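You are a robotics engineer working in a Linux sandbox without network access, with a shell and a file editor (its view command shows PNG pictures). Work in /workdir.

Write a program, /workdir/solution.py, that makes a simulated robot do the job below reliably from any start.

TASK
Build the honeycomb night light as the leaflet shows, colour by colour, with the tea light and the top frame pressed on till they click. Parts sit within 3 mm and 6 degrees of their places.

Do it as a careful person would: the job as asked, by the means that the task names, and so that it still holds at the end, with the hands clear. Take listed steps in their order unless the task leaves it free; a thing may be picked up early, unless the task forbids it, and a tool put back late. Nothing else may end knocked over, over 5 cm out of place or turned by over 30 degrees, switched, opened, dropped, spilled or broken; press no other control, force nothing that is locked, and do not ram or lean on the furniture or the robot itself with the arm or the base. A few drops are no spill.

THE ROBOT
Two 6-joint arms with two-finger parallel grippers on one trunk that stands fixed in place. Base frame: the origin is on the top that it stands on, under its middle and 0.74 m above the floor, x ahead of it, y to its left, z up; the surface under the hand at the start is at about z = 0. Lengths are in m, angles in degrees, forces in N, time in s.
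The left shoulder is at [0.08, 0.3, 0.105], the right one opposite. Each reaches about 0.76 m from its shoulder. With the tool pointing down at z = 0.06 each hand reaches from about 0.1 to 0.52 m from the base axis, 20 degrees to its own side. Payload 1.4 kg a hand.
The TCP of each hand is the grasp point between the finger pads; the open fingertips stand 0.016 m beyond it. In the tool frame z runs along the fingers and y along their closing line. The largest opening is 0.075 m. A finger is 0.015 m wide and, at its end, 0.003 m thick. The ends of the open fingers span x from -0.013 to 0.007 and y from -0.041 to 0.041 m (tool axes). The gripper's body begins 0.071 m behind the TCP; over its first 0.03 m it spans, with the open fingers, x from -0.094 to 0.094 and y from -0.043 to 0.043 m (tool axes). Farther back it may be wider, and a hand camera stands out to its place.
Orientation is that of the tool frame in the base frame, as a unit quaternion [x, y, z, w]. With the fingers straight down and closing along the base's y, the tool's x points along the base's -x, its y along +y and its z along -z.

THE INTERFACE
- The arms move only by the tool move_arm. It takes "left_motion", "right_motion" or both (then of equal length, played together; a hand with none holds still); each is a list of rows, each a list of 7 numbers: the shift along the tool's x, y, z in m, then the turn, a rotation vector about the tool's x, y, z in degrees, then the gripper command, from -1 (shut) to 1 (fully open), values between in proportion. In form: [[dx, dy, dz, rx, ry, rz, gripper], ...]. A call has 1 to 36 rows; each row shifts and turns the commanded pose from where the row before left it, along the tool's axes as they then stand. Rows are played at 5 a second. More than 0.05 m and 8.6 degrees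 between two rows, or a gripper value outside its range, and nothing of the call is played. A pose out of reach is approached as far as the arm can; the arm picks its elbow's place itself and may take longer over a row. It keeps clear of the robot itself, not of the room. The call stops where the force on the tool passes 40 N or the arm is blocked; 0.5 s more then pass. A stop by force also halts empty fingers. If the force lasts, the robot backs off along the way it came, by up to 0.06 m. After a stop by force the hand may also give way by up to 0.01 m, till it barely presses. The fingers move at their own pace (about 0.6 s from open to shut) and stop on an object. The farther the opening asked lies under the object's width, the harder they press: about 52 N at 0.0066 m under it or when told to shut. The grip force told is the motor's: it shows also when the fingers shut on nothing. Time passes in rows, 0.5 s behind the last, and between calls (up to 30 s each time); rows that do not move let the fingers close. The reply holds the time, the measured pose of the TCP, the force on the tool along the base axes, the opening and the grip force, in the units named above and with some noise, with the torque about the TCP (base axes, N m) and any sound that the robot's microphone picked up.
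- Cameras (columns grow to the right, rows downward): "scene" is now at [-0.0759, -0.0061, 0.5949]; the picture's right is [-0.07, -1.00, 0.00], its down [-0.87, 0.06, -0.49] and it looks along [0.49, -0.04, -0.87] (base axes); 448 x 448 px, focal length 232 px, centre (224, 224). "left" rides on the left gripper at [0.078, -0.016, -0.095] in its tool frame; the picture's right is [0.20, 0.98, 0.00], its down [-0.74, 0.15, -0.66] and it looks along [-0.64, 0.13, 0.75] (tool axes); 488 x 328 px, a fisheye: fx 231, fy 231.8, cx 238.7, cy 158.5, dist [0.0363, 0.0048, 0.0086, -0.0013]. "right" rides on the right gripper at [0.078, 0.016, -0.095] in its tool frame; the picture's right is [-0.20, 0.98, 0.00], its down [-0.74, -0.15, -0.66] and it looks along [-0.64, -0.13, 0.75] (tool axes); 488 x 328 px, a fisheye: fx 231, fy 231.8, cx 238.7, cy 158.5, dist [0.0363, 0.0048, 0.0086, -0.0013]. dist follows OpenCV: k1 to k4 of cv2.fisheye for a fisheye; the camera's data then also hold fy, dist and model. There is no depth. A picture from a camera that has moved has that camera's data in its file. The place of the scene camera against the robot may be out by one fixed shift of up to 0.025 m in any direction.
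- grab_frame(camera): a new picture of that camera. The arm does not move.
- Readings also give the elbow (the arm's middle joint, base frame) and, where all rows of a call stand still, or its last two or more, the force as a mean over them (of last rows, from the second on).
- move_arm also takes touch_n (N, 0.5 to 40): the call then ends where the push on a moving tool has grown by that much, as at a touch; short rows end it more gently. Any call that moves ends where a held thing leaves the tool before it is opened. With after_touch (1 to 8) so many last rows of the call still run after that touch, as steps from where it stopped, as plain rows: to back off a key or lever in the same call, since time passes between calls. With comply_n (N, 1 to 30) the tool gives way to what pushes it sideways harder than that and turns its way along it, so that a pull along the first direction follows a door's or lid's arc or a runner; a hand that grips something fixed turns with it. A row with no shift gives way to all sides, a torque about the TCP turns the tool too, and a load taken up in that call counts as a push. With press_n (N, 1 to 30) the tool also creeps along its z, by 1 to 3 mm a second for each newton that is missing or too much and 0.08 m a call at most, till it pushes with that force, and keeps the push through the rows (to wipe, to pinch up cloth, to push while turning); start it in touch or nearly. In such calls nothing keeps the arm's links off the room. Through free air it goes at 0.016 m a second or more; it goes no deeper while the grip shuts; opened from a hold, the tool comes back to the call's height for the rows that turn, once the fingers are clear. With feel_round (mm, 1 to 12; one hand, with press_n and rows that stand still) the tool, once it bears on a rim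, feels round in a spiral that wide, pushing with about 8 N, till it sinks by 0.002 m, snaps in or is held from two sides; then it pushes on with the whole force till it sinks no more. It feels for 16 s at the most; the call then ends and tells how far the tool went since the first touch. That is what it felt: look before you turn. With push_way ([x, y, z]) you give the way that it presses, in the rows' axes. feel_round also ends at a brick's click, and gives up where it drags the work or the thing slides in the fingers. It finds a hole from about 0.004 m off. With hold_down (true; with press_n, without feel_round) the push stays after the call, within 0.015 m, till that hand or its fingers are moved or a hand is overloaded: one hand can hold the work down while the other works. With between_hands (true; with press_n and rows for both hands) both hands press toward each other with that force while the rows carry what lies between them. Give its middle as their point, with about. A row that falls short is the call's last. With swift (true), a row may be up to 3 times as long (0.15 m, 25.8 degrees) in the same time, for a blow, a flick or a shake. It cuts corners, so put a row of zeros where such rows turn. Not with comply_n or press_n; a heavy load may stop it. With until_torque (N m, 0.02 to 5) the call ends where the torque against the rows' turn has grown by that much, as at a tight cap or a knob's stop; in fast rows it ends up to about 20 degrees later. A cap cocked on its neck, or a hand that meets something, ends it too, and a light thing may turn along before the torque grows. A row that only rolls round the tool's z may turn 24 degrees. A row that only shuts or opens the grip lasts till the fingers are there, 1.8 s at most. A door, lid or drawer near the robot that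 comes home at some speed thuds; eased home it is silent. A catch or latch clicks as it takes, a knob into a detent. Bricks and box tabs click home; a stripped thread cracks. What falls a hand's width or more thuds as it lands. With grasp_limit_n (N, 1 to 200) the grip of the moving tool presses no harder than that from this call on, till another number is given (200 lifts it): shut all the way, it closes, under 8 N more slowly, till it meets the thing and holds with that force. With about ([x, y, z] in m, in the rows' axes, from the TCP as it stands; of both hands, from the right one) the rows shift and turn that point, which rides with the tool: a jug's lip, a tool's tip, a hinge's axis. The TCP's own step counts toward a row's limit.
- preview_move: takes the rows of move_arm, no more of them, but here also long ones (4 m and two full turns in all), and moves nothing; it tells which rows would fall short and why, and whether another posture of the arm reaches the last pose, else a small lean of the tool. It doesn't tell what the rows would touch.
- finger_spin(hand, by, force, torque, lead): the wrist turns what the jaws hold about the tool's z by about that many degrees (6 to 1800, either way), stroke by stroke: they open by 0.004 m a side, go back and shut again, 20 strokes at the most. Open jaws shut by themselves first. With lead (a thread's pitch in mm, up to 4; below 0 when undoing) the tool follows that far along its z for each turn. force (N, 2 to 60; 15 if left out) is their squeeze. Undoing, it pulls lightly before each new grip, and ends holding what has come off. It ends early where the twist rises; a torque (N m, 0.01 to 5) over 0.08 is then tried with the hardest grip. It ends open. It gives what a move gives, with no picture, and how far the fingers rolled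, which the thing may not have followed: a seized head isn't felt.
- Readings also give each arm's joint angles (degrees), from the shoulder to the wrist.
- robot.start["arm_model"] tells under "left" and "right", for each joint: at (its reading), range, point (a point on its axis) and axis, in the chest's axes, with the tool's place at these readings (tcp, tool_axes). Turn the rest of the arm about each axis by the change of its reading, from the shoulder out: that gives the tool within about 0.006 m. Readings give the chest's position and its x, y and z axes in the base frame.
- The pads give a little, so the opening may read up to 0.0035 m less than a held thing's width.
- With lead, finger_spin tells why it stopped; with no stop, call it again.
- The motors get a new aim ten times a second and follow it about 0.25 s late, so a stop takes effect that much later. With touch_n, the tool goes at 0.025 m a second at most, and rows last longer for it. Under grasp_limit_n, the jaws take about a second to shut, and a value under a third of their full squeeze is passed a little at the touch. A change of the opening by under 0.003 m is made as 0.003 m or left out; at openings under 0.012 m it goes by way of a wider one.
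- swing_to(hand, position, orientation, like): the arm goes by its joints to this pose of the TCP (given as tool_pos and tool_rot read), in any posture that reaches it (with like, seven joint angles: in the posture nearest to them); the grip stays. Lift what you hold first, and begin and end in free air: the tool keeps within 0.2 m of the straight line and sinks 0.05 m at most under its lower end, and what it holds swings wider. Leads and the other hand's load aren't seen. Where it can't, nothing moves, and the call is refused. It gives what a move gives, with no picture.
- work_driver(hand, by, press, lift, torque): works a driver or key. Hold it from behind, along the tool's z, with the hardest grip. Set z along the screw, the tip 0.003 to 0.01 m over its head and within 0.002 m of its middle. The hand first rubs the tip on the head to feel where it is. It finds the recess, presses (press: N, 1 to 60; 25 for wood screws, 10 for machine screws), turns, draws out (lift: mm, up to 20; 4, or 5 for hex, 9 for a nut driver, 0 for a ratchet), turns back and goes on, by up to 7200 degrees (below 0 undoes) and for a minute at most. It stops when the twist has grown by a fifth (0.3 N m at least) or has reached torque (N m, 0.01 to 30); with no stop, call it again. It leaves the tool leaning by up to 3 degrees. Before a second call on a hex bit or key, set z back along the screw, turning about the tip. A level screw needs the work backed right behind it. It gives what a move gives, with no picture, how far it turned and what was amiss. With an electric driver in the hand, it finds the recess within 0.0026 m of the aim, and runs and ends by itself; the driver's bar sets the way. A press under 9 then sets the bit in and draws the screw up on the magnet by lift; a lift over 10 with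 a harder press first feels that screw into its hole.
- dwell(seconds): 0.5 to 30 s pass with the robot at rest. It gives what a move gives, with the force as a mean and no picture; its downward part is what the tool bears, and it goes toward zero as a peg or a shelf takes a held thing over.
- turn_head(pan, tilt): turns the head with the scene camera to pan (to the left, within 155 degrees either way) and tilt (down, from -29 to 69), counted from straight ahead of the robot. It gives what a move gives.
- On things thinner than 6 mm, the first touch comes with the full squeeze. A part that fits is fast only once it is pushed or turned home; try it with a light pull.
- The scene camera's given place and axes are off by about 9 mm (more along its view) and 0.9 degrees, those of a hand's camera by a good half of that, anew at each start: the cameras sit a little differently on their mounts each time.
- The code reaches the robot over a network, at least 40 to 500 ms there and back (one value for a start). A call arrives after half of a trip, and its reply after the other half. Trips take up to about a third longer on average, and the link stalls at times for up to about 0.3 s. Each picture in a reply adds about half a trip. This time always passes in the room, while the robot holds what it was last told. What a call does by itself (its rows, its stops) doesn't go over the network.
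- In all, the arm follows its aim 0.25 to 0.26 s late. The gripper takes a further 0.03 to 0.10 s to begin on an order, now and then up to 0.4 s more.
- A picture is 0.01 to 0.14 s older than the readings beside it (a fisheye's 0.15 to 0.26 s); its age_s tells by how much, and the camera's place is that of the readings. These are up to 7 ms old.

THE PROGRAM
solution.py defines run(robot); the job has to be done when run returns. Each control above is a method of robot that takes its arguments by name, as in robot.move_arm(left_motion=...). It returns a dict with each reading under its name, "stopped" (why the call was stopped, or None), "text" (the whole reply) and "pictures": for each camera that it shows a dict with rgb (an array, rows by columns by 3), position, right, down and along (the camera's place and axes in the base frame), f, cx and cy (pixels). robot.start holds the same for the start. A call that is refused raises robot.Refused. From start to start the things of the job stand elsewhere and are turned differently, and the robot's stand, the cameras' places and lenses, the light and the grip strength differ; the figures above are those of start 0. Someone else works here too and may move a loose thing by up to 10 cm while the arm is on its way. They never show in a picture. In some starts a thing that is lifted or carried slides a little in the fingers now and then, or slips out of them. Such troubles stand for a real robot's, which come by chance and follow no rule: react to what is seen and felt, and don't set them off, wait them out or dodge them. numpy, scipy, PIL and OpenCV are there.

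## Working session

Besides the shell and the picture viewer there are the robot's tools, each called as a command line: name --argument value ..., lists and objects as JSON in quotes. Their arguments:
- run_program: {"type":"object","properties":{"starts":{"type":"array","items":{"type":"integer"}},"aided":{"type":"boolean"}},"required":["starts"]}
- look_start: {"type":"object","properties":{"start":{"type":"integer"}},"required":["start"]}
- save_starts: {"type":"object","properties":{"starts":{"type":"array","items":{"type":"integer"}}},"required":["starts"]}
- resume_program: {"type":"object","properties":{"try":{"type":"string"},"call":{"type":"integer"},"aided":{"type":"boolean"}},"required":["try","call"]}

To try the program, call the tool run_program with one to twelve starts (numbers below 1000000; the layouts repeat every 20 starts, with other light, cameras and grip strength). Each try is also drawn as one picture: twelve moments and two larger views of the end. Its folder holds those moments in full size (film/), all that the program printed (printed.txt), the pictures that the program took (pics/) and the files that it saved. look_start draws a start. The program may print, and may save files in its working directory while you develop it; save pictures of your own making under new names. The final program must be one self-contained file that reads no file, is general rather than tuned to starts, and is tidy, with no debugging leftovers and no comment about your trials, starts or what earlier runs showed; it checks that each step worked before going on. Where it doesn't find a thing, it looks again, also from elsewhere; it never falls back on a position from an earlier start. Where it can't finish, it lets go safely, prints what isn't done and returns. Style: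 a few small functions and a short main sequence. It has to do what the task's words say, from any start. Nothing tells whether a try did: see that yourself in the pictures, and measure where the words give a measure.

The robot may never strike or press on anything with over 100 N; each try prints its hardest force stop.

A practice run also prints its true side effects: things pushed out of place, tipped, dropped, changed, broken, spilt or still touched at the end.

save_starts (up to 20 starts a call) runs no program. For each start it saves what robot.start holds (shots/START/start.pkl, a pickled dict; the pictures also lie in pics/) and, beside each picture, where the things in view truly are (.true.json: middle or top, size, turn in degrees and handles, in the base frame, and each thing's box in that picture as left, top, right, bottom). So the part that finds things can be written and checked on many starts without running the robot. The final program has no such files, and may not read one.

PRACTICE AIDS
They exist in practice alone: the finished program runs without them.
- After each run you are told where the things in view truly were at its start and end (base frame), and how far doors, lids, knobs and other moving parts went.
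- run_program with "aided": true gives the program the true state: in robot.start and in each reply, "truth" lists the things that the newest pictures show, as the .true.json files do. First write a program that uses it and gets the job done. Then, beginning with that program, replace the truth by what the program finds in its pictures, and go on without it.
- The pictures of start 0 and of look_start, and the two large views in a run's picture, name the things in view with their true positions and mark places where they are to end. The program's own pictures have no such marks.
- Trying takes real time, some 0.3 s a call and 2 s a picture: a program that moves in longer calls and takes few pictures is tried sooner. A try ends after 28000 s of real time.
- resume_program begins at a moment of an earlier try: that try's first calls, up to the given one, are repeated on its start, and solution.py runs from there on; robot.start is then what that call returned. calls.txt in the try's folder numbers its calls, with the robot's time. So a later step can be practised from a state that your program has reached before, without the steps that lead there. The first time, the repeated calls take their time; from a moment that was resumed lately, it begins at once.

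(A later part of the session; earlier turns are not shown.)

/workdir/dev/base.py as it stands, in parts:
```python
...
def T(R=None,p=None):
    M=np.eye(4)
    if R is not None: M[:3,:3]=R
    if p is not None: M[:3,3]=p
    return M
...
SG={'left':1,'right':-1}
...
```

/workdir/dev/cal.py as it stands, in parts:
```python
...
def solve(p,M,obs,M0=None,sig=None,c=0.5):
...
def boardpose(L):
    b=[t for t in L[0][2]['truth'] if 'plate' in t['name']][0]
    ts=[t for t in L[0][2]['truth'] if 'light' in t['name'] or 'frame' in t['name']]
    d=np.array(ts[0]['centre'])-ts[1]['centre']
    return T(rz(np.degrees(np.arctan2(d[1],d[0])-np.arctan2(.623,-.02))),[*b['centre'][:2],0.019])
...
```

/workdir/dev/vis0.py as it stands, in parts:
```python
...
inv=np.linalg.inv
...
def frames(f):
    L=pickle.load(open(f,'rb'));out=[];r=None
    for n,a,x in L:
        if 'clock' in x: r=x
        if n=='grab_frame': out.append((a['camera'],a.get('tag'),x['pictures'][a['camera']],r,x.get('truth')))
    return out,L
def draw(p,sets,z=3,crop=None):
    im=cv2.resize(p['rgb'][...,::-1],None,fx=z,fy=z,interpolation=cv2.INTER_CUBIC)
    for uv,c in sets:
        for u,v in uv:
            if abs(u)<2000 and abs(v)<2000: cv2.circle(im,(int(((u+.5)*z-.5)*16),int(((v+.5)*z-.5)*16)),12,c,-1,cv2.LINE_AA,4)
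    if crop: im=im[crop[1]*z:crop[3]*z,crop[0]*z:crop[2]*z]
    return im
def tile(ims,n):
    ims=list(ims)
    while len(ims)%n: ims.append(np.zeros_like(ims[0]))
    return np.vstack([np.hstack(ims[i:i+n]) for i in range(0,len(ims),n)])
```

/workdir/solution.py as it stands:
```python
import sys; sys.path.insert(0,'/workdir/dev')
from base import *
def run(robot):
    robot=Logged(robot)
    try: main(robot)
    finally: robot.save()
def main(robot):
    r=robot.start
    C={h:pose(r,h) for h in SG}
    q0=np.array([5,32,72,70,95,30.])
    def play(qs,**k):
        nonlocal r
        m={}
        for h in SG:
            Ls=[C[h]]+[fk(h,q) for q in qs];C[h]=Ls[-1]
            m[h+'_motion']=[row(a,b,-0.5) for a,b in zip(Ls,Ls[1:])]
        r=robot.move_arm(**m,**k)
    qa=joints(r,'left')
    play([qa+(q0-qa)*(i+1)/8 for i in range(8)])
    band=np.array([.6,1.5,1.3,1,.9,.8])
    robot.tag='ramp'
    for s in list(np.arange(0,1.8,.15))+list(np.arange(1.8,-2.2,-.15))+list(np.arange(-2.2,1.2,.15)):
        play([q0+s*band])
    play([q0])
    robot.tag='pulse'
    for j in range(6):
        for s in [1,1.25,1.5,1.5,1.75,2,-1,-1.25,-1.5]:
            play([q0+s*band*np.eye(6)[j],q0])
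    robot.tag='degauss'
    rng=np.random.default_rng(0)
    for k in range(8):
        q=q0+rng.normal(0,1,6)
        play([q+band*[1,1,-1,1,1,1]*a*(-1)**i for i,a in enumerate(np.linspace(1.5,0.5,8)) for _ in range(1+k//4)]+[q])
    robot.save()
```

View /workdir/v/a.png

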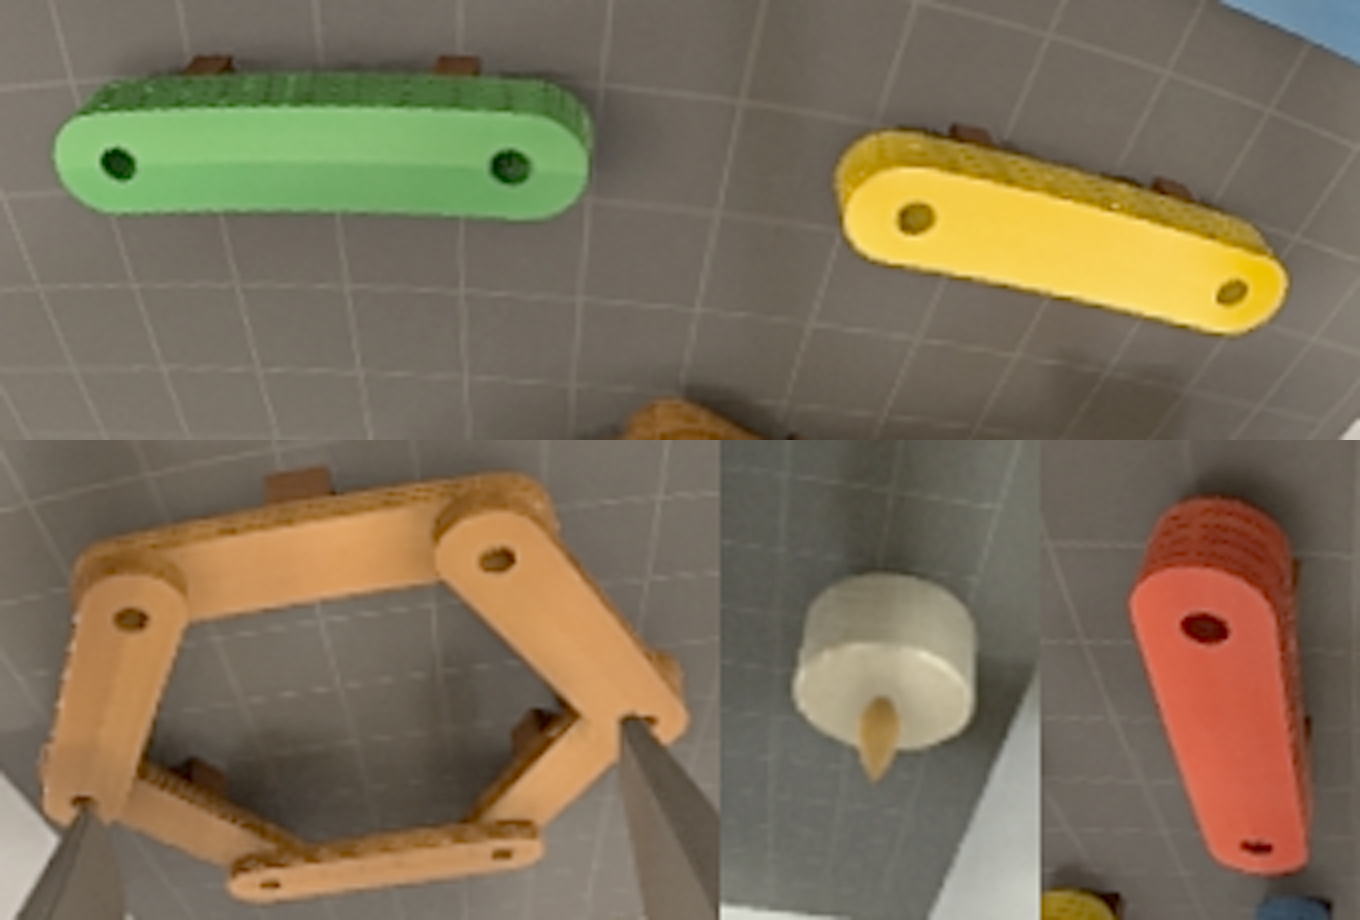

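```bash
cd /workdir
cat > dev/col.py <<'EOF'
from vis0 import *
import json
np.set_printoptions(precision=2,suppress=True,linewidth=170)
S={}
for i in range(20):
  for c in ['scene','left','right']:
    im=cv2.imread(f'shots/{i}/pics/000_{c}.png')[...,::-1].astype(np.float32)
    sm=cv2.GaussianBlur(im,(0,0),.8)
    v=sm.max(2);dark=np.median(sm[(v<115)&(v>40)&(sm.min(2)>0.55*v)],0)
    b=sm/dark;hsv=cv2.cvtColor(b,cv2.COLOR_RGB2HSV)
    S.setdefault(('dark',c=='scene'),[]).append(np.r_[dark[0]/dark[1],dark[2]/dark[1],dark[1]])
    for t in json.load(open(f'shots/{i}/pics/000_{c}.true.json'))['things']:
        if 'box' not in t or 'board' in t['name'] or 'leaf' in t['name']: continue
        l,tp,r,bt=t['box'];w=hsv[max(tp,0):bt,max(l,0):r].reshape(-1,3);w=w[w[:,2]>1.5]
        if len(w)<40: continue
        w=w.copy();w[:,0]=(w[:,0]+60)%360-60
        S.setdefault((t['name'],c=='scene'),[]).append(np.median(w,0))
for k in sorted(S):
    a=np.array(S[k]);print(k,len(a),np.percentile(a,[0,10,50,90,100],axis=0).T.round(2).tolist() if 0 else ' | '.join(str(np.percentile(a[:,j],[2,10,50,90,98])) for j in range(3)))
EOF
python3 dev/col.py
```

```text
('battery tea light', False) 20 [ 51.2   53.15  68.81 217.76 218.77] | [0.03 0.04 0.06 0.13 0.18] | [2.22 2.49 2.86 3.05 3.62]
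('battery tea light', True) 20 [ 34.72  36.93  43.13 135.72 166.61] | [0.06 0.07 0.08 0.11 0.12] | [2.02 2.11 2.28 2.81 3.01]
('blue drilled bar', False) 54 [129.73 170.78 215.37 217.2  217.77] | [0.11 0.16 0.63 0.65 0.65] | [1.95 2.56 2.95 3.27 3.41]
('blue drilled bar', True) 57 [213.42 213.69 214.68 216.07 216.76] | [0.53 0.54 0.57 0.61 0.63] | [1.93 1.99 2.34 2.57 2.63]
('dark', False) 40 [1.04 1.08 1.13 1.17 1.25] | [0.78 0.79 0.82 0.86 0.87] | [53.29 57.6  64.52 69.71 74.21]
('dark', True) 20 [1.05 1.08 1.11 1.15 1.19] | [0.81 0.81 0.84 0.87 0.88] | [61.63 64.44 69.27 72.41 74.05]
('dowelled hexagon plate', False) 30 [  5.    40.71  44.24 139.11 219.59] | [0.08 0.12 0.24 0.32 0.54] | [1.53 1.83 3.17 3.31 3.41]
('dowelled hexagon plate', True) 20 [33.5  33.8  36.7  42.2  43.42] | [0.26 0.29 0.33 0.37 0.37] | [2.9  2.95 3.01 3.1  3.12]
('green drilled bar', False) 52 [ 53.24  60.27 128.1  211.7  216.03] | [0.07 0.09 0.39 0.51 0.52] | [2.11 2.4  2.76 3.11 3.3 ]
('green drilled bar', True) 59 [123.87 125.18 126.61 127.7  128.4 ] | [0.43 0.44 0.46 0.48 0.49] | [1.8  1.89 2.02 2.11 2.15]
('hexagon top frame', False) 20 [27.49 27.82 28.65 29.46 30.02] | [0.45 0.53 0.59 0.63 0.65] | [2.1  2.25 2.38 2.53 2.69]
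('hexagon top frame', True) 20 [27.88 27.94 28.18 28.46 28.75] | [0.56 0.57 0.59 0.61 0.61] | [1.79 1.81 1.9  1.99 2.02]
('red drilled bar', False) 50 [  3.31   4.91 160.65 214.42 218.22] | [0.06 0.11 0.45 0.64 0.66] | [1.79 2.32 3.11 3.49 3.61]
('red drilled bar', True) 60 [4.6  4.9  6.6  7.2  7.67] | [0.57 0.58 0.64 0.66 0.68] | [2.23 2.28 2.47 2.64 2.69]
('yellow drilled bar', False) 58 [ 50.49  52.86  62.91 216.77 217.45] | [0.11 0.12 0.41 0.57 0.64] | [2.33 2.79 3.23 3.63 3.79]
('yellow drilled bar', True) 60 [46.64 47.96 52.79 60.03 63.15] | [0.49 0.5  0.59 0.71 0.77] | [2.37 2.59 2.75 2.88 2.95]
```

```bash
cd /workdir; mkdir -p src; cat > src/a_geometry.py <<'EOF'
"""Builds the honeycomb night light: tea light, blue, green, yellow and red bars, top frame.

Lengths are in mm, angles in degrees. Poses are 4 x 4 matrices in the frame of the craft
board (z = 0 on its top), whose printed grid tells a hand camera where it truly is.
"""
import itertools
import time

import cv2
import numpy as np
from numpy.linalg import inv, norm
from scipy.ndimage import gaussian_filter1d
from scipy.optimize import least_squares
from scipy.spatial import ConvexHull
from scipy.spatial.transform import Rotation

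BOARD_TOP = 19.0
GRID = 20.0
PLATE_RADIUS, PLATE_TOP = 72.0, 7.7
RING_TOP = 11.7
DOWEL_CIRCLE, DOWEL_RADIUS, DOWEL_TOP = 55.0, 2.5, 62.8
BAR_HALF, BAR_RADIUS, BAR_HEIGHT = 29.5, 8.0, 10.0
LIGHT_RADIUS, LIGHT_HEIGHT, FLAME_TOP = 18.5, 19.2, 38.0
RAIL_TOP = 7.0
LAYERS = ("blue", "green", "yellow", "red")


class Trouble(Exception):
    """A step did not work; it may be tried again."""


# ---------------------------------------------------------------- poses

def poses(twists):
    twists = np.array(twists, float).reshape(-1, 6)
    out = np.tile(np.eye(4), (len(twists), 1, 1))
    out[:, :3, :3] = Rotation.from_rotvec(twists[:, 3:], degrees=True).as_matrix()
    out[:, :3, 3] = twists[:, :3]
    return out


def pose(x=0, y=0, z=0, rx=0, ry=0, rz=0):
    return poses([x, y, z, rx, ry, rz])[0]


def twist(m):
    return np.r_[m[:3, 3], Rotation.from_matrix(m[:3, :3]).as_rotvec(degrees=True)]


def moved(m, points):
    return np.asarray(points) @ np.swapaxes(m[..., :3, :3], -1, -2) + m[..., None, :3, 3]


def heading(m):
    return np.degrees(np.arctan2(-m[0, 1], m[1, 1]))


def apart(a, b):
    return norm(a[:2, 3] - b[:2, 3])


def at_height(m, z):
    return pose(z=z - m[2, 3]) @ m


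def unit(vectors):
    return vectors / np.maximum(norm(vectors, axis=-1, keepdims=True), 1e-9)


def lattice(reach, step):
    """All offsets within +-reach, about one step apart along each axis."""
    axes = [np.linspace(-r, r, 2 * int(np.ceil(r / s)) + 1) for r, s in zip(reach, step)]
    return np.array(list(itertools.product(*axes)))


def hexagon_side(k, z=0):
    return pose(rz=60 * k) @ pose(DOWEL_CIRCLE * np.sqrt(0.75), 0, z, rz=90)


# ---------------------------------------------------------------- shapes of the parts

def circle(radius, count, start=0, sweep=360):
    angles = np.radians(start + (np.arange(count) + 0.5) * sweep / count)
    return radius * np.c_[np.cos(angles), np.sin(angles), np.zeros(count)]


class Shape:
    """Convex solids, and points on the edges that a picture shows of them."""

    def __init__(self, period=360):
        self.period = period
        self.corners, self.planes = [], []
        self.edges = np.zeros((0, 8))

    def add_solid(self, corners):
        self.corners.append(corners)
        self.planes.append(np.unique(ConvexHull(corners).equations.round(5), axis=0))

    def add_edges(self, points, tangents, wall=0, bulge=0):
        """wall: height to the twin edge; bulge: radius of the cylinder whose flank it is."""
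        extra = np.tile([wall, bulge], (len(points), 1))
        self.edges = np.vstack([self.edges, np.c_[points, unit(tangents), extra]])

    def add_rim(self, points, wall=0):
        self.add_edges(points, np.roll(points, -1, 0) - np.roll(points, 1, 0), wall)

    def add_prism(self, outline, height, corners=None):
        corners = outline if corners is None else corners
        self.add_solid(np.vstack([corners, corners + [0, 0, height]]))
        self.add_rim(outline + [0, 0, height], -height)
        self.add_rim(outline, height)

    def add_flanks(self, foot, radius, height):
        axis = foot + np.outer(np.arange(3, height - 3, 3), [0, 0, 1])
        for bulge in (radius, -radius):
            self.add_edges(axis, np.tile([0.0, 0, 1], (len(axis), 1)), bulge=bulge)

    def add_link(self, place, height, holes=True):
        flank = np.linspace([-BAR_HALF, -BAR_RADIUS, 0], [BAR_HALF, -BAR_RADIUS, 0], 19)[1:-1]
        half = np.vstack([flank, circle(BAR_RADIUS, 9, -90, 180) + [BAR_HALF, 0, 0]])
        self.add_prism(moved(place, np.vstack([half, -half])), height)
        for x in (-DOWEL_CIRCLE / 2, DOWEL_CIRCLE / 2) if holes else ():
            self.add_rim(moved(place, circle(DOWEL_RADIUS, 14) + [x, 0, height]))

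    def hides(self, eye, points):
        """Which points lie behind a solid as seen from the eye (both in the shape's frame)."""
        hidden = np.zeros(len(points), bool)
        for planes in self.planes:
            rate = (points - eye) @ planes[:, :3].T + 1e-12
            cut = -(planes[:, :3] @ eye + planes[:, 3] + 0.15) / rate
            enter = np.where(rate < 0, cut, 0).max(1)
            hidden |= enter < np.where(rate > 0, cut, 1).min(1).clip(max=1)
        return hidden


def plate_shape():
    shape = Shape(60)
    corners = circle(PLATE_RADIUS, 6)
    sides = [np.linspace(a, b, 24)[1:-1] for a, b in zip(corners, np.roll(corners, -1, 0))]
    shape.add_solid(np.vstack([corners, corners + [0, 0, PLATE_TOP]]))
    shape.add_rim(np.vstack(sides) + [0, 0, PLATE_TOP])
    for foot in circle(DOWEL_CIRCLE, 6) + [0, 0, PLATE_TOP]:
        ring = circle(DOWEL_RADIUS, 8) + foot
        shape.add_solid(np.vstack([ring, ring + [0, 0, DOWEL_TOP - PLATE_TOP]]))
        shape.add_flanks(foot, DOWEL_RADIUS, DOWEL_TOP - PLATE_TOP)
    return shape


def bar_shape():
    shape = Shape(180)
    shape.add_link(pose(), BAR_HEIGHT)
    return shape


def frame_shape():
    shape = Shape(120)
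    for k in range(6):
        upper = k % 2 == 0
        shape.add_link(hexagon_side(k, upper * BAR_HEIGHT / 2), BAR_HEIGHT / 2, upper)
    return shape


def light_shape():
    shape = Shape(1)
    shape.add_prism(circle(LIGHT_RADIUS, 36), LIGHT_HEIGHT, circle(LIGHT_RADIUS, 16))
    shape.add_flanks(np.zeros(3), LIGHT_RADIUS, LIGHT_HEIGHT)
    shape.add_solid(np.vstack([circle(5, 6) + [0, 0, LIGHT_HEIGHT], circle(3, 6) + [0, 0, FLAME_TOP]]))
    return shape


def finger_shape(gap):
    """The fingers in the hand's frame: origin between the tips, z up, x away from the camera."""
    shape = Shape()
    wedge = np.array([[-1, 0, 0], [8, 0, 0], [-1, 3, 0], [8, 3, 0], [-6, 0, 25], [14, 0, 25],
                      [-18, 1, 85], [34, 1, 85], [-18, 26, 85], [34, 26, 85]], float)
    for side in (1, -1):
        shape.add_solid((wedge + [0, gap / 2, 0]) * [1, side, 1])
    return shape


SHAPES = dict.fromkeys(LAYERS, bar_shape())
SHAPES.update(plate=plate_shape(), frame=frame_shape(), light=light_shape())


class Part:
    def __init__(self, kind, place, shape=None):
        self.kind, self.pose, self.shape = kind, place, shape or SHAPES[kind]


EOF
cat > src/b_vision.py <<'EOF'
# ---------------------------------------------------------------- pictures

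# hue from, hue to, saturation from, saturation to; the board counts as neutral grey
COLOURS = {"blue": (195, 240, 0.4, 1), "green": (95, 155, 0.3, 1), "yellow": (41, 80, 0.42, 1),
           "red": (-20, 16, 0.4, 1), "frame": (18, 38, 0.46, 1), "plate": (15, 130, 0.04, 0.5),
           "light": (-60, 300, 0, 0.22)}
RESTING = np.array([10, 10, 0.2, 0.1, 0.1, 10])


def sample(image, uv, how=cv2.INTER_LINEAR):
    uv = np.clip(uv, -50, 2000).astype(np.float32)
    if uv.ndim == 2:
        return sample(image, uv[None], how)[0]
    return cv2.remap(image, uv[..., 0], uv[..., 1], how, borderMode=cv2.BORDER_REPLICATE)


class View:
    """One picture, the camera's pose and its lens."""

    def __init__(self, picture, camera):
        self.camera = camera
        self.rgb = picture["rgb"].astype(np.float32)
        self.focal = np.array([picture["f"], picture.get("fy", picture["f"])])
        self.centre = np.array([picture["cx"], picture["cy"]])
        self.angles = np.linspace(0, 1.5, 1500)
        self.radii = np.tan(self.angles)
        if "dist" in picture:
            self.radii = self.angles * np.polyval([*picture["dist"][::-1], 1], self.angles ** 2)
        smooth = cv2.GaussianBlur(self.rgb, (0, 0), 0.9)
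        value = smooth.max(2)
        board = np.median(smooth[(value < 115) & (value > 30) & (smooth.min(2) > value / 2)], 0)
        self.hsv = cv2.cvtColor(smooth / board, cv2.COLOR_RGB2HSV)
        du, dv = (cv2.Sobel(smooth, -1, *order, scale=1 / 8) for order in ((1, 0), (0, 1)))
        self.slopes = np.dstack([(du * du).sum(2), 2 * (du * dv).sum(2), (dv * dv).sum(2)])

    def project(self, points):
        p = (points - self.camera[:3, 3]) @ self.camera[:3, :3]
        off_axis = np.maximum(np.hypot(p[..., 0], p[..., 1]), 1e-9)
        radius = np.interp(np.arctan2(off_axis, p[..., 2]), self.angles, self.radii)
        return p[..., :2] * (radius / off_axis)[..., None] * self.focal + self.centre

    def rays(self, uv):
        flat = (uv - self.centre) / self.focal
        angle = np.interp(norm(flat, axis=1), self.radii, self.angles)
        return np.c_[unit(flat) * np.sin(angle)[:, None], np.cos(angle)] @ self.camera[:3, :3].T

    def covers(self, uv):
        size = np.array(self.rgb.shape[1::-1])
        return ((uv > 3) & (uv < size - 4)).all(-1) & (norm(uv - self.centre, axis=-1) < 250)

    def outline(self, place, points, tangents):
        """Pixels of edge points, and the edges' normals there."""
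        uv = self.project(moved(place, points))
        along = unit(self.project(moved(place, points + 0.1 * tangents)) - uv)
        return uv, along[..., ::-1] * [-1, 1]

    def colour_mask(self, kind):
        hue_from, hue_to, pale, strong = COLOURS[kind]
        hue, saturation, value = cv2.split(self.hsv)
        return (((hue - hue_from) % 360 <= hue_to - hue_from) & (saturation >= pale)
                & (saturation <= strong) & (value > (0.8 if pale > 0.2 else 1.4))).astype(np.float32)

    def visible_edges(self, part, blockers):
        eye = moved(inv(part.pose), self.camera[:3, 3])[0]
        points, tangents, wall, bulge = np.split(part.shape.edges, [3, 6, 7], axis=1)
        points = points + bulge * unit(np.cross(tangents, eye - points))
        uv, normals = self.outline(part.pose, points, tangents)
        twins = points + wall * [0, 0, 1]
        spacing = abs(((self.project(moved(part.pose, twins)) - uv) * normals).sum(1))
        keep = self.covers(uv) & ((spacing > 2.5) | (wall[:, 0] == 0) | part.shape.hides(eye, twins))
        for other in {part, *blockers}:
            change = inv(other.pose) @ part.pose
            keep[keep] = ~other.shape.hides(moved(change, eye)[0], moved(change, points[keep]))
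        return points[keep], tangents[keep]

    def crossings(self, uv, normals, window, lines):
        """Offset along each normal to the best colour step (or light line), and its weight."""
        steps = np.arange(-window - 4, window + 4.1, 0.5)
        across = uv[:, None] + steps[:, None] * normals[:, None]
        along = normals[:, None, ::-1] * [1, -1]
        shifts = range(-3, 4) if lines else (-0.7, 0, 0.7)
        profile = np.mean([sample(self.rgb, across + s * along, cv2.INTER_CUBIC) for s in shifts], 0)
        if lines:
            answer = -2 * gaussian_filter1d(profile.mean(2), 2.2, 1, order=2, truncate=6)
        else:
            answer = norm(gaussian_filter1d(profile, 1.4, 1, order=1), axis=2) / 5 - 0.3
        best = np.where(abs(steps) <= window, answer, -np.inf).argmax(1)
        before, top, after = (answer[np.arange(len(uv)), best + k] for k in (-1, 0, 1))
        fine = np.clip((after - before) / np.maximum(2 * top - before - after, 1e-9), -1, 1) / 4
        return steps[best] + fine, np.clip(top, 0, 1) * (top >= np.maximum(before, after))

    def snap(self, place, points, tangents, spread, lines=False, prior=None):
        """Pulls edge points onto the picture. Gives the pose and which points agree with it."""
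        prior = place if prior is None else prior
        probes = poses(np.vstack([np.zeros(6), 0.01 * np.eye(6)]))
        for window in (3, 2, 1.5, 1.5):
            uv, normals = self.outline(place, points, tangents)
            offset, weight = self.crossings(uv, normals, window, lines)
            for _ in range(3):
                miss = ((self.project(moved(place @ probes, points)) - uv) * normals).sum(2) - offset
                slope = (miss[1:] - miss[0]) / 0.01
                trust = weight * (window / 3 / ((window / 3) ** 2 + miss[0] ** 2)) ** 2
                pull = slope @ (trust * miss[0]) + twist(inv(prior) @ place) / np.square(spread)
                stiffness = (slope * trust) @ slope.T + np.diag(1 / np.square(spread))
                place = place @ pose(*-np.linalg.solve(stiffness, pull))
        return place, (weight > 0.1) & (abs(miss[0]) < 0.7)

    def best_of(self, places, points, tangents):
        """The pose that lays the edge points on the strongest colour steps."""
        pick = slice(None, None, len(points) // 100 + 1)
        scores = []
        for batch in np.array_split(places, len(places) // 1000 + 1):
            uv, n = self.outline(batch, points[pick], tangents[pick])
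            square = (sample(self.slopes, uv) * (n[..., [0, 0, 1]] * n[..., [0, 1, 1]])).sum(2)
            scores.append((np.tanh(np.sqrt(square.clip(0)) / 25) * self.covers(uv)).sum(1))
        return places[np.concatenate(scores).argmax()]

    def fit(self, part, blockers, spread, reach=None):
        """Measures a part near its pose. Gives the pose and the share of edges that agree."""
        trial = Part(part.kind, part.pose, part.shape)
        blockers = [other for other in blockers if other is not part]
        edges = self.visible_edges(trial, blockers)
        if reach is not None and len(edges[0]) >= 20:
            size = norm(edges[0], axis=1).max()
            steps = [1.5] * 3 + [np.degrees(2 / size)] * 3
            trial.pose = self.best_of(part.pose @ poses(lattice(reach, steps)), *edges)
            edges = self.visible_edges(trial, blockers)
        if len(edges[0]) < 20:
            return part.pose, 0.0
        place, agree = self.snap(trial.pose, *edges, spread, prior=part.pose)
        return place, agree.mean()


def bare_board(view, blockers):
    """Mask of the dark, even pixels that no finger or part is known to cover."""
    value = cv2.GaussianBlur(view.rgb.max(2), (0, 0), 1.5)
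    even = cv2.morphologyEx(value, cv2.MORPH_GRADIENT, np.ones((7, 7))) < 16
    mask = (even & (view.hsv[..., 2] < 1.5) & (view.hsv[..., 1] < 0.3)).astype(np.uint8)
    for part in blockers:
        for corners in part.shape.corners:
            uv = view.project(moved(part.pose, corners)).astype(np.int32)
            cv2.fillConvexPoly(mask, cv2.convexHull(uv), 0)
    return mask


def search_grid(view, mask, reach):
    """Tries heights and turns of the camera till the light lines repeat at the grid's pitch."""
    grey = view.rgb.mean(2)
    lines = (cv2.GaussianBlur(grey, (0, 0), 1) - cv2.GaussianBlur(grey, (0, 0), 2.2)) * mask
    v, u = np.unravel_index(np.argsort(-lines, axis=None)[:mask.sum() // 16:2], lines.shape)
    rays = view.rays(np.c_[u, v])
    rays = rays[rays[:, 2] < -0.45].astype(np.float32)
    best = (0, view.camera)
    for turn in poses(lattice([0, 0, 0, *reach[1:]], [1, 1, 1, 1.2, 1.2, 1.5])):
        turned = rays @ turn[:3, :3].T.astype(np.float32)
        heights = view.camera[2, 3] + lattice(reach[:1], [4])
        phase = (2 * np.pi / GRID * heights[..., None]).astype(np.float32) * turned[:, :2] / turned[:, 2:]
        waves = np.cos(phase).sum(1) + 1j * np.sin(phase).sum(1)
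        k = abs(waves).prod(1).argmax()
        if abs(waves[k]).prod() > best[0]:
            shift = np.angle(waves[k]) / (2 * np.pi) * GRID - view.camera[:2, 3]
            camera = turn @ view.camera
            camera[:3, 3] = [*view.camera[:2, 3] + shift - GRID * np.round(shift / GRID), *heights[k]]
            best = (abs(waves[k]).prod(), camera)
    view.camera = best[1]


def snap_grid(view, mask):
    """Refines the camera's pose on the grid lines and tells whether they agree with it."""
    origin = pose(*GRID * np.round(view.camera[:2, 3] / GRID))
    line = lattice([12 * GRID, 12 * GRID, 0], [GRID, 5, 1]) + [0, 2.5, 0]
    points = np.vstack([line, line[:, [1, 0, 2]]])
    tangents = np.repeat([[0.0, 1, 0], [1, 0, 0]], len(line), axis=0)
    uv = view.project(moved(origin, points))
    keep = view.covers(uv) & (sample(mask, uv, cv2.INTER_NEAREST) > 0)
    keep &= norm(points, axis=1) < min(12 * GRID, 2 * view.camera[2, 3])
    if keep.sum() < 60:
        return False
    place, agree = view.snap(origin, points[keep], tangents[keep], [10, 10, 10, 3, 3, 3], lines=True)
    view.camera = origin @ inv(place) @ view.camera
    return agree.mean() > 0.6


def locate_camera(view, blockers, first):
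    mask = bare_board(view, blockers)
    guess = view.camera
    for reach in [(20, 9, 9, 20)] if first else [(0, 0, 0, 0), (4, 1.2, 1.2, 1.5), (12, 4, 4, 4)]:
        search_grid(view, mask, reach)
        if snap_grid(view, mask) and (not first or snap_grid(view, mask)):
            return True
        view.camera = guess
    return False


def footprint(shape, turn, cell):
    """A filter that gives 1 where a mask shows just the shape from above, with a clear margin."""
    half = int(max(norm(c[:, :2], axis=1).max() for c in shape.corners) / cell) + 8
    inside = np.zeros((2 * half + 1,) * 2, np.uint8)
    for corners in shape.corners:
        uv = (moved(pose(rz=turn), corners)[:, 1::-1] / cell + half).round().astype(np.int32)
        cv2.fillConvexPoly(inside, cv2.convexHull(uv), 1)
    margin = cv2.dilate(inside, np.ones((11, 11))) - cv2.dilate(inside, np.ones((3, 3)))
    return (inside / inside.sum() - margin / margin.sum()).astype(np.float32)


def spot(view, kind, around, reach, least=0.4):
    """Rough poses of things with this kind's colour and outline, the likeliest first."""
    shape, cell = SHAPES[kind], 2.0
    foot, top = {"plate": (0, PLATE_TOP), "light": (0, 12)}.get(kind, (RAIL_TOP, RAIL_TOP + 7))
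    x, y = np.mgrid[-reach[0]:reach[0]:cell, -reach[1]:reach[1]:cell] + around[:2, 3, None, None]
    uv = view.project(np.dstack([x, y, np.full_like(x, top)]))
    mask = sample(view.colour_mask(kind), uv) * view.covers(uv)
    turns = np.arange(-shape.period / 2, shape.period / 2, 6)
    scores = np.array([cv2.filter2D(mask, -1, footprint(shape, turn, cell),
                                    borderType=cv2.BORDER_CONSTANT) for turn in turns])
    found = []
    while scores.max() > least and len(found) < 5:
        k, i, j = np.unravel_index(scores.argmax(), scores.shape)
        found.append(Part(kind, pose(x[i, j], y[i, j], foot, rz=turns[k])))
        scores[:, np.hypot(x - x[i, j], y - y[i, j]) < 35] = 0
    return found


def measure(view, part, blockers):
    """Fits a roughly known part at each height it may lie at. Tells whether it is there."""
    eye, results = view.camera[:3, 3], []
    for foot in (0,) if part.kind == "plate" else (RAIL_TOP, 0):
        along = (part.pose[:3, 3] - eye) * (foot - part.pose[2, 3]) / (part.pose[2, 3] - eye[2])
        trial = Part(part.kind, pose(*along) @ part.pose)
        spread = RESTING if part.kind == "plate" else [10, 10, 2, 0.5, 1, 10]
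        results.append(view.fit(trial, blockers, spread, (9, 9, 0, 0, 0, min(8, part.shape.period - 1))))
    place, share = max(results, key=lambda result: result[1])
    if share > 0.55:
        part.pose = place
    return share > 0.55


def fingertips(view, gap):
    """Pixels of the two dark fingertips before a light background; the view is in the hand's frame."""
    zoom, found = 4, []
    for side in (1, -1):
        corner = view.project(np.array([0, side * gap / 2, 0])).astype(int) - 38
        window = view.rgb[corner[1]:corner[1] + 86, corner[0]:corner[0] + 76].mean(2)
        window = cv2.resize(cv2.GaussianBlur(window, (0, 0), 0.7), None, fx=zoom, fy=zoom)
        dark = (window < np.percentile(window, 2) + 40).astype(np.uint8)
        labels = cv2.connectedComponents(dark)[1]
        v, u = np.nonzero(labels == labels[-1, window[-1].argmin()])
        tip = v < v.min() + 4 * zoom
        if v.min() == 0 or np.ptp(u[tip]) > 14 * zoom:
            return None
        found.append(corner + (np.array([u[tip].mean(), v[tip].mean()]) + 0.5) / zoom - 0.5)
    return np.array(found)


EOF
cat > src/c_arm.py <<'EOF'
# ---------------------------------------------------------------- arms

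TCP = pose(1, 0, 16, ry=180)
LOWEST = np.array([-145, -85, 18, -85, 5, -115])
HIGHEST = np.array([170, 115, 172, 85.5, 175, 115])
FRICTION = np.array([0.45, 1.45, 0.85, 0.8, 0.6, 0.65])
SAG = np.array([0, 0.2, 0.25, 0, 0, 0])
WRIST = [3, 4, 5]


def forward(side, q):
    return (pose(60, 300 * side, 105, rz=-side * q[0]) @ pose(20, ry=q[1]) @ pose(z=264, ry=q[2] - 90)
            @ pose(245, 0, 60, ry=q[3] - 90) @ pose(z=-74, rx=side * (q[4] - 90))
            @ pose(rz=side * q[5]) @ pose(-45, 0, -182.3))


def inverse(side, hand):
    wrist = (hand @ [45, 0, 182.3, 1])[:3] - [60, 300 * side, 105]
    swing = np.degrees(np.arctan2(wrist[1], wrist[0]))
    turn = Rotation.from_matrix((pose(rz=-swing) @ hand)[:3, :3])
    pitch, roll, spin = turn.as_euler("YXZ", degrees=True)
    out = np.hypot(*wrist[:2]) - 20 + 74 * np.sin(np.radians(pitch))
    up = wrist[2] + 74 * np.cos(np.radians(pitch))
    upper, fore = 264, np.hypot(245, 60)
    bend = np.arccos(np.clip((out ** 2 + up ** 2 - upper ** 2 - fore ** 2) / (2 * upper * fore), -1, 1))
    shoulder = np.degrees(np.arctan2(out, up) - np.arctan2(fore * np.sin(bend), upper + fore * np.cos(bend)))
    elbow = np.degrees(bend + np.arctan2(60, 245))
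    return np.array([-side * swing, shoulder, elbow, pitch + 180 - shoulder - elbow, 90 + side * roll, side * spin])


def leeway(q):
    return min((q - LOWEST).min(), (HIGHEST - q).min())


def camera_pose(picture):
    axes = Rotation.from_matrix(np.array([picture[k] for k in ("right", "down", "along")]).T)
    return pose(*1000 * np.array(picture["position"]), *axes.as_rotvec(degrees=True))


class Arm:
    """One arm, with what its camera has taught about the errors of its readings."""

    def __init__(self, robot, name):
        self.robot, self.name, self.side = robot, name, 1 if name == "left" else -1
        self.board = pose(z=BOARD_TOP)
        self.offsets = np.zeros(6)
        self.sightings = []
        self.kick = 1.5 * FRICTION
        self.opening = 75.0
        self.held = self.grip = None
        self.read(robot.start)
        self.command = forward(self.side, self.q)
        self.mount = inv(self.command) @ camera_pose(robot.start["pictures"][name])

    def read(self, reply):
        turn = Rotation.from_quat(reply[self.name + "_tool_rot"]).as_rotvec(degrees=True)
        self.q = inverse(self.side, pose(*1000 * np.array(reply[self.name + "_tool_pos"]), *turn) @ inv(TCP))
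        self.gap = 1000 * reply[self.name + "_finger_gap"]
        self.reply = reply

    def hand_at(self, q):
        return inv(self.board) @ forward(self.side, q + self.offsets)

    @property
    def hand(self):
        return self.hand_at(self.q)

    @property
    def fingers(self):
        return Part("fingers", self.hand, finger_shape(self.gap))

    def joints(self, hand):
        return inverse(self.side, self.board @ hand) - self.offsets

    def outward(self, place):
        """Heading from the shoulder to a place."""
        x, y = place[:2, 3] - (inv(self.board) @ [60, 300 * self.side, 0, 1])[:2]
        return np.degrees(np.arctan2(y, x))

    def nearest_joints(self, hand):
        """Joints for the pose, with the fingers leaning outward as far as the reach needs."""
        pivot = pose(*hand[:3, 3], rz=self.outward(hand))
        for lean in range(60):
            q = self.joints(pivot @ pose(ry=-lean) @ inv(pivot) @ hand)
            if q[3] <= HIGHEST[3] and q[2] >= LOWEST[2]:
                break
        return np.clip(q, LOWEST, HIGHEST)

    def play(self, path, **options):
        """Commands one set of joint angles a row."""
        for first in range(0, len(path), 36):
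            rows = []
            for q in path[first:first + 36]:
                aim = forward(self.side, q - SAG)
                step = twist(inv(self.command @ TCP) @ aim @ TCP) / [1000, 1000, 1000, 1, 1, 1]
                rows.append([*step.tolist(), self.opening / 37.5 - 1])
                self.command = aim
            self.read(self.robot.move_arm(**{self.name + "_motion": rows}, **options))
            if self.reply["stopped"]:
                self.command = forward(self.side, self.q)
                raise Trouble(f"the {self.name} arm was stopped: {self.reply['stopped']}")

    def go(self, *hands, pace=25):
        """Moves in straight lines, each joint's command leading by what its friction holds back."""
        path = [self.q]
        for hand in hands:
            start, end = path[-1], self.nearest_joints(hand)
            a, b = self.hand_at(start), self.hand_at(end)
            turn = max(norm(twist(inv(a) @ b)[3:]), abs(end - start).max())
            count = int(max(norm(b[:3, 3] - a[:3, 3]) / pace, turn / 5)) + 1
            for t in np.arange(1, count + 1) / count:
                between = self.hand_at(start + t * (end - start))
                between[:3, 3] = a[:3, 3] + t * (b[:3, 3] - a[:3, 3])
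                path.append(self.nearest_joints(between))
        lead, rows = np.zeros(6), []
        for before, q in zip(path, path[1:]):
            lead = np.clip(lead + 5 * (q - before), -FRICTION, FRICTION)
            rows.append(q + lead)
        self.play(self.paced([(path[-2] + 2 * path[-1]) / 3 + lead if k == 0 else row
                              for k, row in zip(range(1 - len(rows), 3), rows + rows[-1:] * 2)] + path[-1:]))

    def paced(self, rows):
        """Adds rows wherever a step would turn the tool farther than one row may."""
        out, last = [], inverse(self.side, self.command) + SAG
        for q in rows:
            step = twist(inv(forward(self.side, last)) @ forward(self.side, q))
            count = int(max(norm(step[:3]) / 40, norm(step[3:]) / 7.5)) + 1
            out.extend(np.linspace(last, q, count + 1)[1:])
            last = q
        return out

    def nudge(self, change):
        """Shifts stuck joints by a fraction of a degree with one short pulse."""
        before, way = self.q, np.sign(change)
        self.play([before + way * self.kick + 1.8 * change, before + change])
        short = way * (change - (self.q - before))
        self.kick = np.clip(self.kick + 0.8 * np.clip(short, -0.3, 0.3), 0.8 * FRICTION, 3 * FRICTION)

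    def open_to(self, opening):
        self.opening = float(opening)
        self.play(self.paced([self.q] * 2))

    def picture(self):
        time.sleep(0.3)
        return self.robot.grab_frame(camera=self.name)["pictures"][self.name]

    def look(self):
        """Takes a picture and corrects the hand's pose by the grid in it."""
        view = View(self.picture(), self.hand @ self.mount)
        view.sure = locate_camera(view, [self.fingers], first=not self.sightings)
        if view.sure:
            self.learn(view.camera @ inv(self.mount))
        return view

    def learn(self, hand):
        """Fits the board's place to well-spread sightings, and the joints' offsets to this one."""
        if len(self.sightings) < 12 and all(apart(hand, seen) > 30 for _, seen in self.sightings):
            self.sightings.append((self.q, hand))

            def misfit(x):
                board = pose(*x[:3], rz=x[3])
                offsets = np.array([inverse(self.side, board @ seen) - q for q, seen in self.sightings])
                mean = offsets.mean(0)
                return np.r_[(offsets - mean).ravel() / 0.25, mean / 2, (x[2] - BOARD_TOP) / 2]

            x = least_squares(misfit, twist(self.board)[[0, 1, 2, 5]], loss="soft_l1").x
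            self.board = pose(*x[:3], rz=x[3])
        self.offsets = inverse(self.side, self.board @ hand) - self.q

    def shift_origin(self, change):
        self.board = self.board @ inv(change)
        self.sightings = [(q, change @ seen) for q, seen in self.sightings]

    def parking(self, turn=0):
        return inv(self.board) @ pose(340, 520 * self.side, 150, rz=self.side * (40 + turn)) @ pose(ry=-25)

    def find_fingertips(self):
        """Corrects the camera's place on the hand by where it sees the fingertips."""
        for turn in (0, -20, 20, 40):
            self.go(self.parking(turn))
            view = View(self.picture(), self.mount)
            seen = fingertips(view, self.gap)
            if seen is not None:
                tips = np.array([[1, side * (self.gap / 2 + 1), 1] for side in (1, -1)])
                result = least_squares(lambda x: (view.project(tips - x) - seen).ravel(), np.zeros(3))
                if norm(result.fun) < 3 and norm(result.x) < 20:
                    self.mount = pose(*result.x) @ self.mount
                    return
        raise Trouble(f"the {self.name} camera does not show its fingertips")


EOF
cat > dev/devtail.py <<'EOF'


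# ---- development wrapper
import sys as _sys
_sys.path.insert(0, '/workdir/dev')
import hooks as _hooks
run = _hooks.wrap(globals())
EOF
cat > mk.sh <<'EOF'
#!/bin/bash
# mk.sh [final]
cd /workdir; cat src/[a-z]_*.py > solution.py; cp solution.py dev/sol.py
[ "$1" = final ] || cat dev/devtail.py >> solution.py
python3 -m py_compile solution.py
EOF
chmod +x mk.sh; ./mk.sh
cat > dev/t1.py <<'EOF'
import sol as S, time
from cal import *
np.set_printoptions(precision=2,suppress=True,linewidth=170,floatmode='fixed',sign=' ')
out=pickle.load(open('dev/cal1.pkl','rb'))
class R0: pass
ims=[]
for run in ['005_start12','005_start11']:
  F,L=frames(f'runs/{run}/log.pkl');B=boardpose(L);B[:3,3]*=1000;B=B@S.pose(0,10)
  R0.start=L[0][2];A={h:S.Arm(R0,h) for h in SG}
  for i in (0,23):
    h,tag,p,r,_=F[i];a=A[h];a.read(r);a.go=lambda *x:0;a.picture=lambda:p
    m=a.mount;a.find_fingertips();print(h,(a.mount-m)[:3,3])
    for k in (i,i+3):
      a.read(F[k][3]);v=S.View(F[k][2],a.mount);sets=[]
      for c in S.finger_shape(a.gap).corners:
        for s in S.ConvexHull(c).simplices:
          for e in range(3): sets.append((v.project(np.linspace(c[s[e]],c[s[e-1]],20)),(0,255,0)))
      if run[-1]=='2': ims.append(draw(F[k][2],sets,2,(60,90,440,310)))
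  for i in (5,9,13,17,21,28,35,40):
    h,tag,p,r,_=F[i];a=A[h];a.read(r);a.board=B;a.offsets=np.zeros(6)
    v=S.View(p,a.hand@a.mount);t=time.time();ok=S.locate_camera(v,[a.fingers],True);t=time.time()-t
    M=inv(out[run,i]);M[:3,3]*=1000;M=S.pose(0,-10)@M
    s=''
    v.camera=M;f=S.Part('f',M@inv(a.mount),S.finger_shape(a.gap))
    for kind in S.SHAPES:
        for c in S.spot(v,kind,a.hand,(160,200)):
            okk=S.measure(v,c,[f]);s+=' %s%s(%.1f %.1f %.1f %.1f)'%(kind[:2],'' if okk else '!',*(S.twist(c.pose)[[0,1,2,5]]+[0,10,0,0]))
    print(i,ok,'%.1fs'%t,s)
cv2.imwrite('v/a.png',tile(ims,2))
EOF
python3 dev/t1.py
```

```text
right [ 9.20 -0.87 -7.94]
left [ 6.48  7.61  4.72]
5 True 4.7s  bl(52.1 -124.8 6.9 -0.1) bl!(16.8 -127.3 7.0 12.0) bl!(88.8 -121.3 7.0 12.0) gr(-58.3 -175.5 7.8 -0.1) gr!(-19.2 -173.3 7.0 0.0) ye(51.6 -175.4 7.7 -0.1) ye!(14.8 -179.3 7.0 12.0) re!(-33.2 -125.3 7.0 30.0) fr!(0.8 -287.3 7.0 -60.0) li!(142.8 -111.3 0.0 -0.5) li!(144.8 -245.3 0.0 -0.5) li!(144.8 -361.3 0.0 -0.5) li!(146.8 -319.3 0.0 -0.5) li!(100.8 -475.3 0.0 -0.5)
9 True 4.9s  gr(-58.0 -175.2 6.7 0.1) gr!(-22.3 -174.8 7.0 0.0) ye(51.9 -174.8 7.2 0.0) ye!(87.7 -178.8 7.0 -12.0) ye!(15.7 -172.8 7.0 -6.0) fr!(-0.3 -286.8 7.0 -60.0) li!(147.7 -272.8 0.0 -0.5) li!(143.7 -150.8 0.0 -0.5) li!(147.7 -218.8 0.0 -0.5) li!(-128.3 -182.8 0.0 -0.5) li!(-100.3 -358.8 0.0 -0.5)
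13 True 4.8s  bl(52.9 -125.2 5.2 0.1) bl!(88.1 -125.4 7.0 0.0) gr(53.2 127.7 4.6 -1.1) ye(51.7 173.3 7.7 0.3) re!(-85.9 126.6 7.0 -66.0) pl(0.0 0.1 -0.2 -0.1) li!(-151.9 146.6 0.0 -0.5) li!(-149.9 -23.4 0.0 -0.5) li!(-51.9 16.6 0.0 -0.5) li!(146.1 146.6 0.0 -0.5) li!(-151.9 86.6 0.0 -0.5)
17 True 3.6s  bl(51.9 -125.2 6.9 -0.2) gr(-58.1 -175.3 6.8 -0.3) ye(51.6 -174.6 7.4 -0.1) re(-58.0 -125.3 6.8 -0.2) pl(-0.0 0.2 -0.2 -0.1) li!(167.5 159.5 0.0 -0.5) li!(149.5 -202.5 0.0 -0.5) li!(169.5 -48.5 0.0 -0.5) li!(169.5 1.5 0.0 -0.5)
21 True 4.3s  bl(50.3 -125.1 7.4 -0.4) bl!(19.4 -124.9 7.0 0.0) bl!(91.4 -126.9 7.0 0.0) gr(-57.3 -175.3 6.6 -0.2) gr!(13.4 117.1 7.0 54.0) ye(53.0 -175.5 6.7 0.0) ye!(19.4 -170.9 7.0 -12.0) ye!(9.4 145.1 7.0 0.0) re(-58.4 -124.9 7.2 -0.2) re(-57.3 126.7 6.4 -1.0) re!(-74.6 105.1 7.0 0.0) re!(-20.6 -124.9 7.0 0.0) re!(-92.6 -124.9 7.0 0.0) pl(0.2 -0.1 -0.1 -0.1) pl!(37.4 -6.9 0.0 12.0) li!(79.4 -226.9 0.0 -0.5) li!(-126.6 137.1 0.0 -0.5) li!(83.4 -150.9 0.0 -0.5) li!(49.4 -0.9 0.0 -0.5) li!(21.4 41.1 0.0 -0.5)
28 True 2.0s  bl(-57.5 173.9 5.8 0.4) bl(59.1 273.3 0.5 -0.9) gr(-57.7 224.5 6.2 0.2) ye(-58.2 275.3 7.8 -0.3) ye(51.3 175.9 7.9 0.0) ye!(13.3 178.1 7.0 0.0) re(52.5 223.5 6.3 -1.8) li(-21.1 334.9 2.9 -1.4) li!(-2.7 154.1 0.0 -0.5) li!(101.3 148.1 0.0 -0.5) li!(119.3 388.1 0.0 -0.5) li!(-2.7 208.1 0.0 -0.5)
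35 True 3.4s  gr(52.1 125.0 6.9 -0.1) gr!(16.9 124.1 7.0 0.0) gr!(88.9 124.1 7.0 0.0) ye(51.5 175.1 8.3 0.0) ye!(88.9 176.1 7.0 0.0) re(-57.8 125.1 7.4 0.2) re!(-21.1 124.1 7.0 0.0) pl(-0.1 -0.2 0.0 -0.2) pl!(30.9 -15.9 0.0 -18.0) li!(152.9 248.1 0.0 -0.5) li!(150.9 -79.9 0.0 -0.5) li!(154.9 72.1 0.0 -0.5) li!(154.9 136.1 0.0 -0.5) li!(154.9 192.1 0.0 -0.5)
40 True 2.8s  bl(-58.0 174.7 7.1 -0.0) gr(51.7 124.3 7.4 0.1) gr(-58.0 224.0 7.5 -0.0) gr!(16.6 122.1 7.0 12.0) ye(51.6 174.0 7.5 -0.1) re(51.4 222.8 8.1 -0.0) re(-58.1 125.1 6.9 -0.0) re!(14.6 216.1 7.0 0.0) pl(-0.2 0.0 -0.2 0.0) pl!(42.6 26.1 0.0 6.0) li!(172.6 204.1 0.0 -0.5) li!(170.6 -155.9 0.0 -0.5) li!(172.6 -11.9 0.0 -0.5) li!(150.6 38.1 0.0 -0.5)
right [ 6.35 -0.37 -5.18]
left [ 7.78 -0.66 -1.29]
5 True 3.9s  bl(51.5 -125.4 7.6 0.1) bl!(18.3 -125.3 7.0 6.0) gr!(-35.7 -175.3 7.0 -6.0) ye(50.9 -175.9 8.6 0.1) ye!(14.3 -179.3 7.0 12.0) re(-58.1 -125.3 7.4 0.3) fr!(0.3 -287.3 7.0 -60.0) li!(140.3 -107.3 0.0 -0.5) li!(144.3 -239.3 0.0 -0.5) li!(144.3 -353.3 0.0 -0.5) li!(144.3 -307.3 0.0 -0.5) li!(102.3 -471.3 0.0 -0.5)
9 True 4.1s  bl(51.6 -124.9 7.3 0.1) gr(-57.9 -174.9 7.2 0.3) gr!(-22.7 -174.2 7.0 0.0) ye(51.5 -174.5 7.7 -0.2) ye!(17.3 -172.2 7.0 -12.0) ye!(89.3 -178.2 7.0 -12.0) fr!(1.3 -288.2 7.0 -60.0) li!(-84.7 -250.2 0.0 -0.5) li!(147.3 -258.2 0.0 -0.5) li!(145.3 -142.2 0.0 -0.5) li!(-144.7 -208.2 0.0 -0.5) li!(143.3 -390.2 0.0 -0.5)
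13 True 4.0s  bl(51.7 -124.9 7.5 -0.0) bl!(88.3 -124.4 7.0 0.0) bl!(16.3 -124.4 7.0 0.0) gr(53.1 127.3 4.8 -0.9) gr!(16.3 121.6 7.0 12.0) ye(51.7 173.6 7.6 0.3) pl(0.0 -0.0 0.0 -0.0) li!(-149.7 151.6 0.0 -0.5) li!(-153.7 -38.4 0.0 -0.5) li!(-151.7 11.6 0.0 -0.5) li!(144.3 151.6 0.0 -0.5) li!(146.3 -174.4 0.0 -0.5)
17 True 3.1s  bl(51.9 -125.2 6.9 -0.1) bl!(87.4 -129.6 7.0 -18.0) gr(-58.1 -174.6 7.3 -0.5) gr(50.3 124.2 8.3 -0.1) ye!(21.4 -169.6 7.0 -30.0) ye!(69.4 -159.6 7.0 -54.0) re(-58.1 -125.1 7.0 -0.3) pl(-0.0 0.1 -0.2 -0.1) pl!(13.4 -35.6 0.0 24.0) pl!(35.4 10.4 0.0 -18.0) li!(143.4 -205.6 0.0 -0.5) li!(141.4 -55.6 0.0 -0.5) li!(141.4 14.4 0.0 -0.5) li!(141.4 -133.6 0.0 -0.5) li!(143.4 -91.6 0.0 -0.5)
21 True 4.2s  bl!(37.0 -125.0 7.0 0.0) gr(-58.5 -174.9 7.2 -0.2) gr!(-93.0 -173.0 7.0 -6.0) gr!(-21.0 -175.0 7.0 0.0) ye(43.7 -174.6 8.0 0.9) re(-58.1 -125.1 7.0 -0.1) re(-54.3 123.6 7.7 3.6) re!(-93.0 -125.0 7.0 0.0) re!(-21.0 -125.0 7.0 0.0) re!(-89.0 109.0 7.0 78.0) pl(-0.3 -0.3 0.1 -0.1) li!(-59.0 -205.0 0.0 -0.5) li!(49.0 -3.0 0.0 -0.5) li!(51.0 71.0 0.0 -0.5) li!(-119.0 119.0 0.0 -0.5) li!(13.0 43.0 0.0 -0.5)
28 True 2.9s  bl(-58.3 175.8 7.7 -0.0) gr(-57.2 224.2 5.4 0.0) ye(50.8 176.0 8.1 -0.4) ye(-59.3 275.8 9.9 -0.1) ye!(85.7 176.3 7.0 0.0) ye!(13.7 180.3 7.0 -12.0) re(51.9 224.9 7.4 -0.5) li(-19.8 335.1 -0.2 2.2) li!(117.7 150.3 0.0 -0.5) li!(119.7 412.3 0.0 -0.5) li!(57.7 514.3 0.0 -0.5) li!(-8.3 150.3 0.0 -0.5)
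35 True 4.3s  gr(51.8 125.1 7.2 -0.1) gr!(16.6 125.6 7.0 0.0) gr!(88.6 125.6 7.0 0.0) ye(52.8 175.4 5.5 0.1) ye!(88.6 175.6 7.0 0.0) ye!(16.6 175.6 7.0 0.0) re(-58.2 124.5 5.5 -0.2) re(50.5 224.3 9.2 0.3) re!(-21.4 125.6 7.0 0.0) pl(-0.2 0.1 0.1 -0.2) pl!(32.6 15.6 0.0 -6.0) pl!(28.6 -22.4 0.0 -18.0) li!(-155.4 -80.4 0.0 -0.5) li!(-149.4 81.6 0.0 -0.5) li!(-155.4 -38.4 0.0 -0.5) li!(142.6 -80.4 0.0 -0.5) li!(-153.4 -2.4 0.0 -0.5)
40 True 2.7s  bl(-58.1 173.7 7.7 0.0) gr(53.0 126.1 5.7 -0.6) gr!(17.0 123.3 7.0 12.0) ye(51.4 173.4 8.0 -0.2) re(-58.1 124.2 7.5 -0.1) re(48.2 206.1 7.9 -2.0) pl(-0.0 -0.1 -0.1 0.1) li!(179.0 -162.7 0.0 -0.5) li!(151.0 199.3 0.0 -0.5)
```

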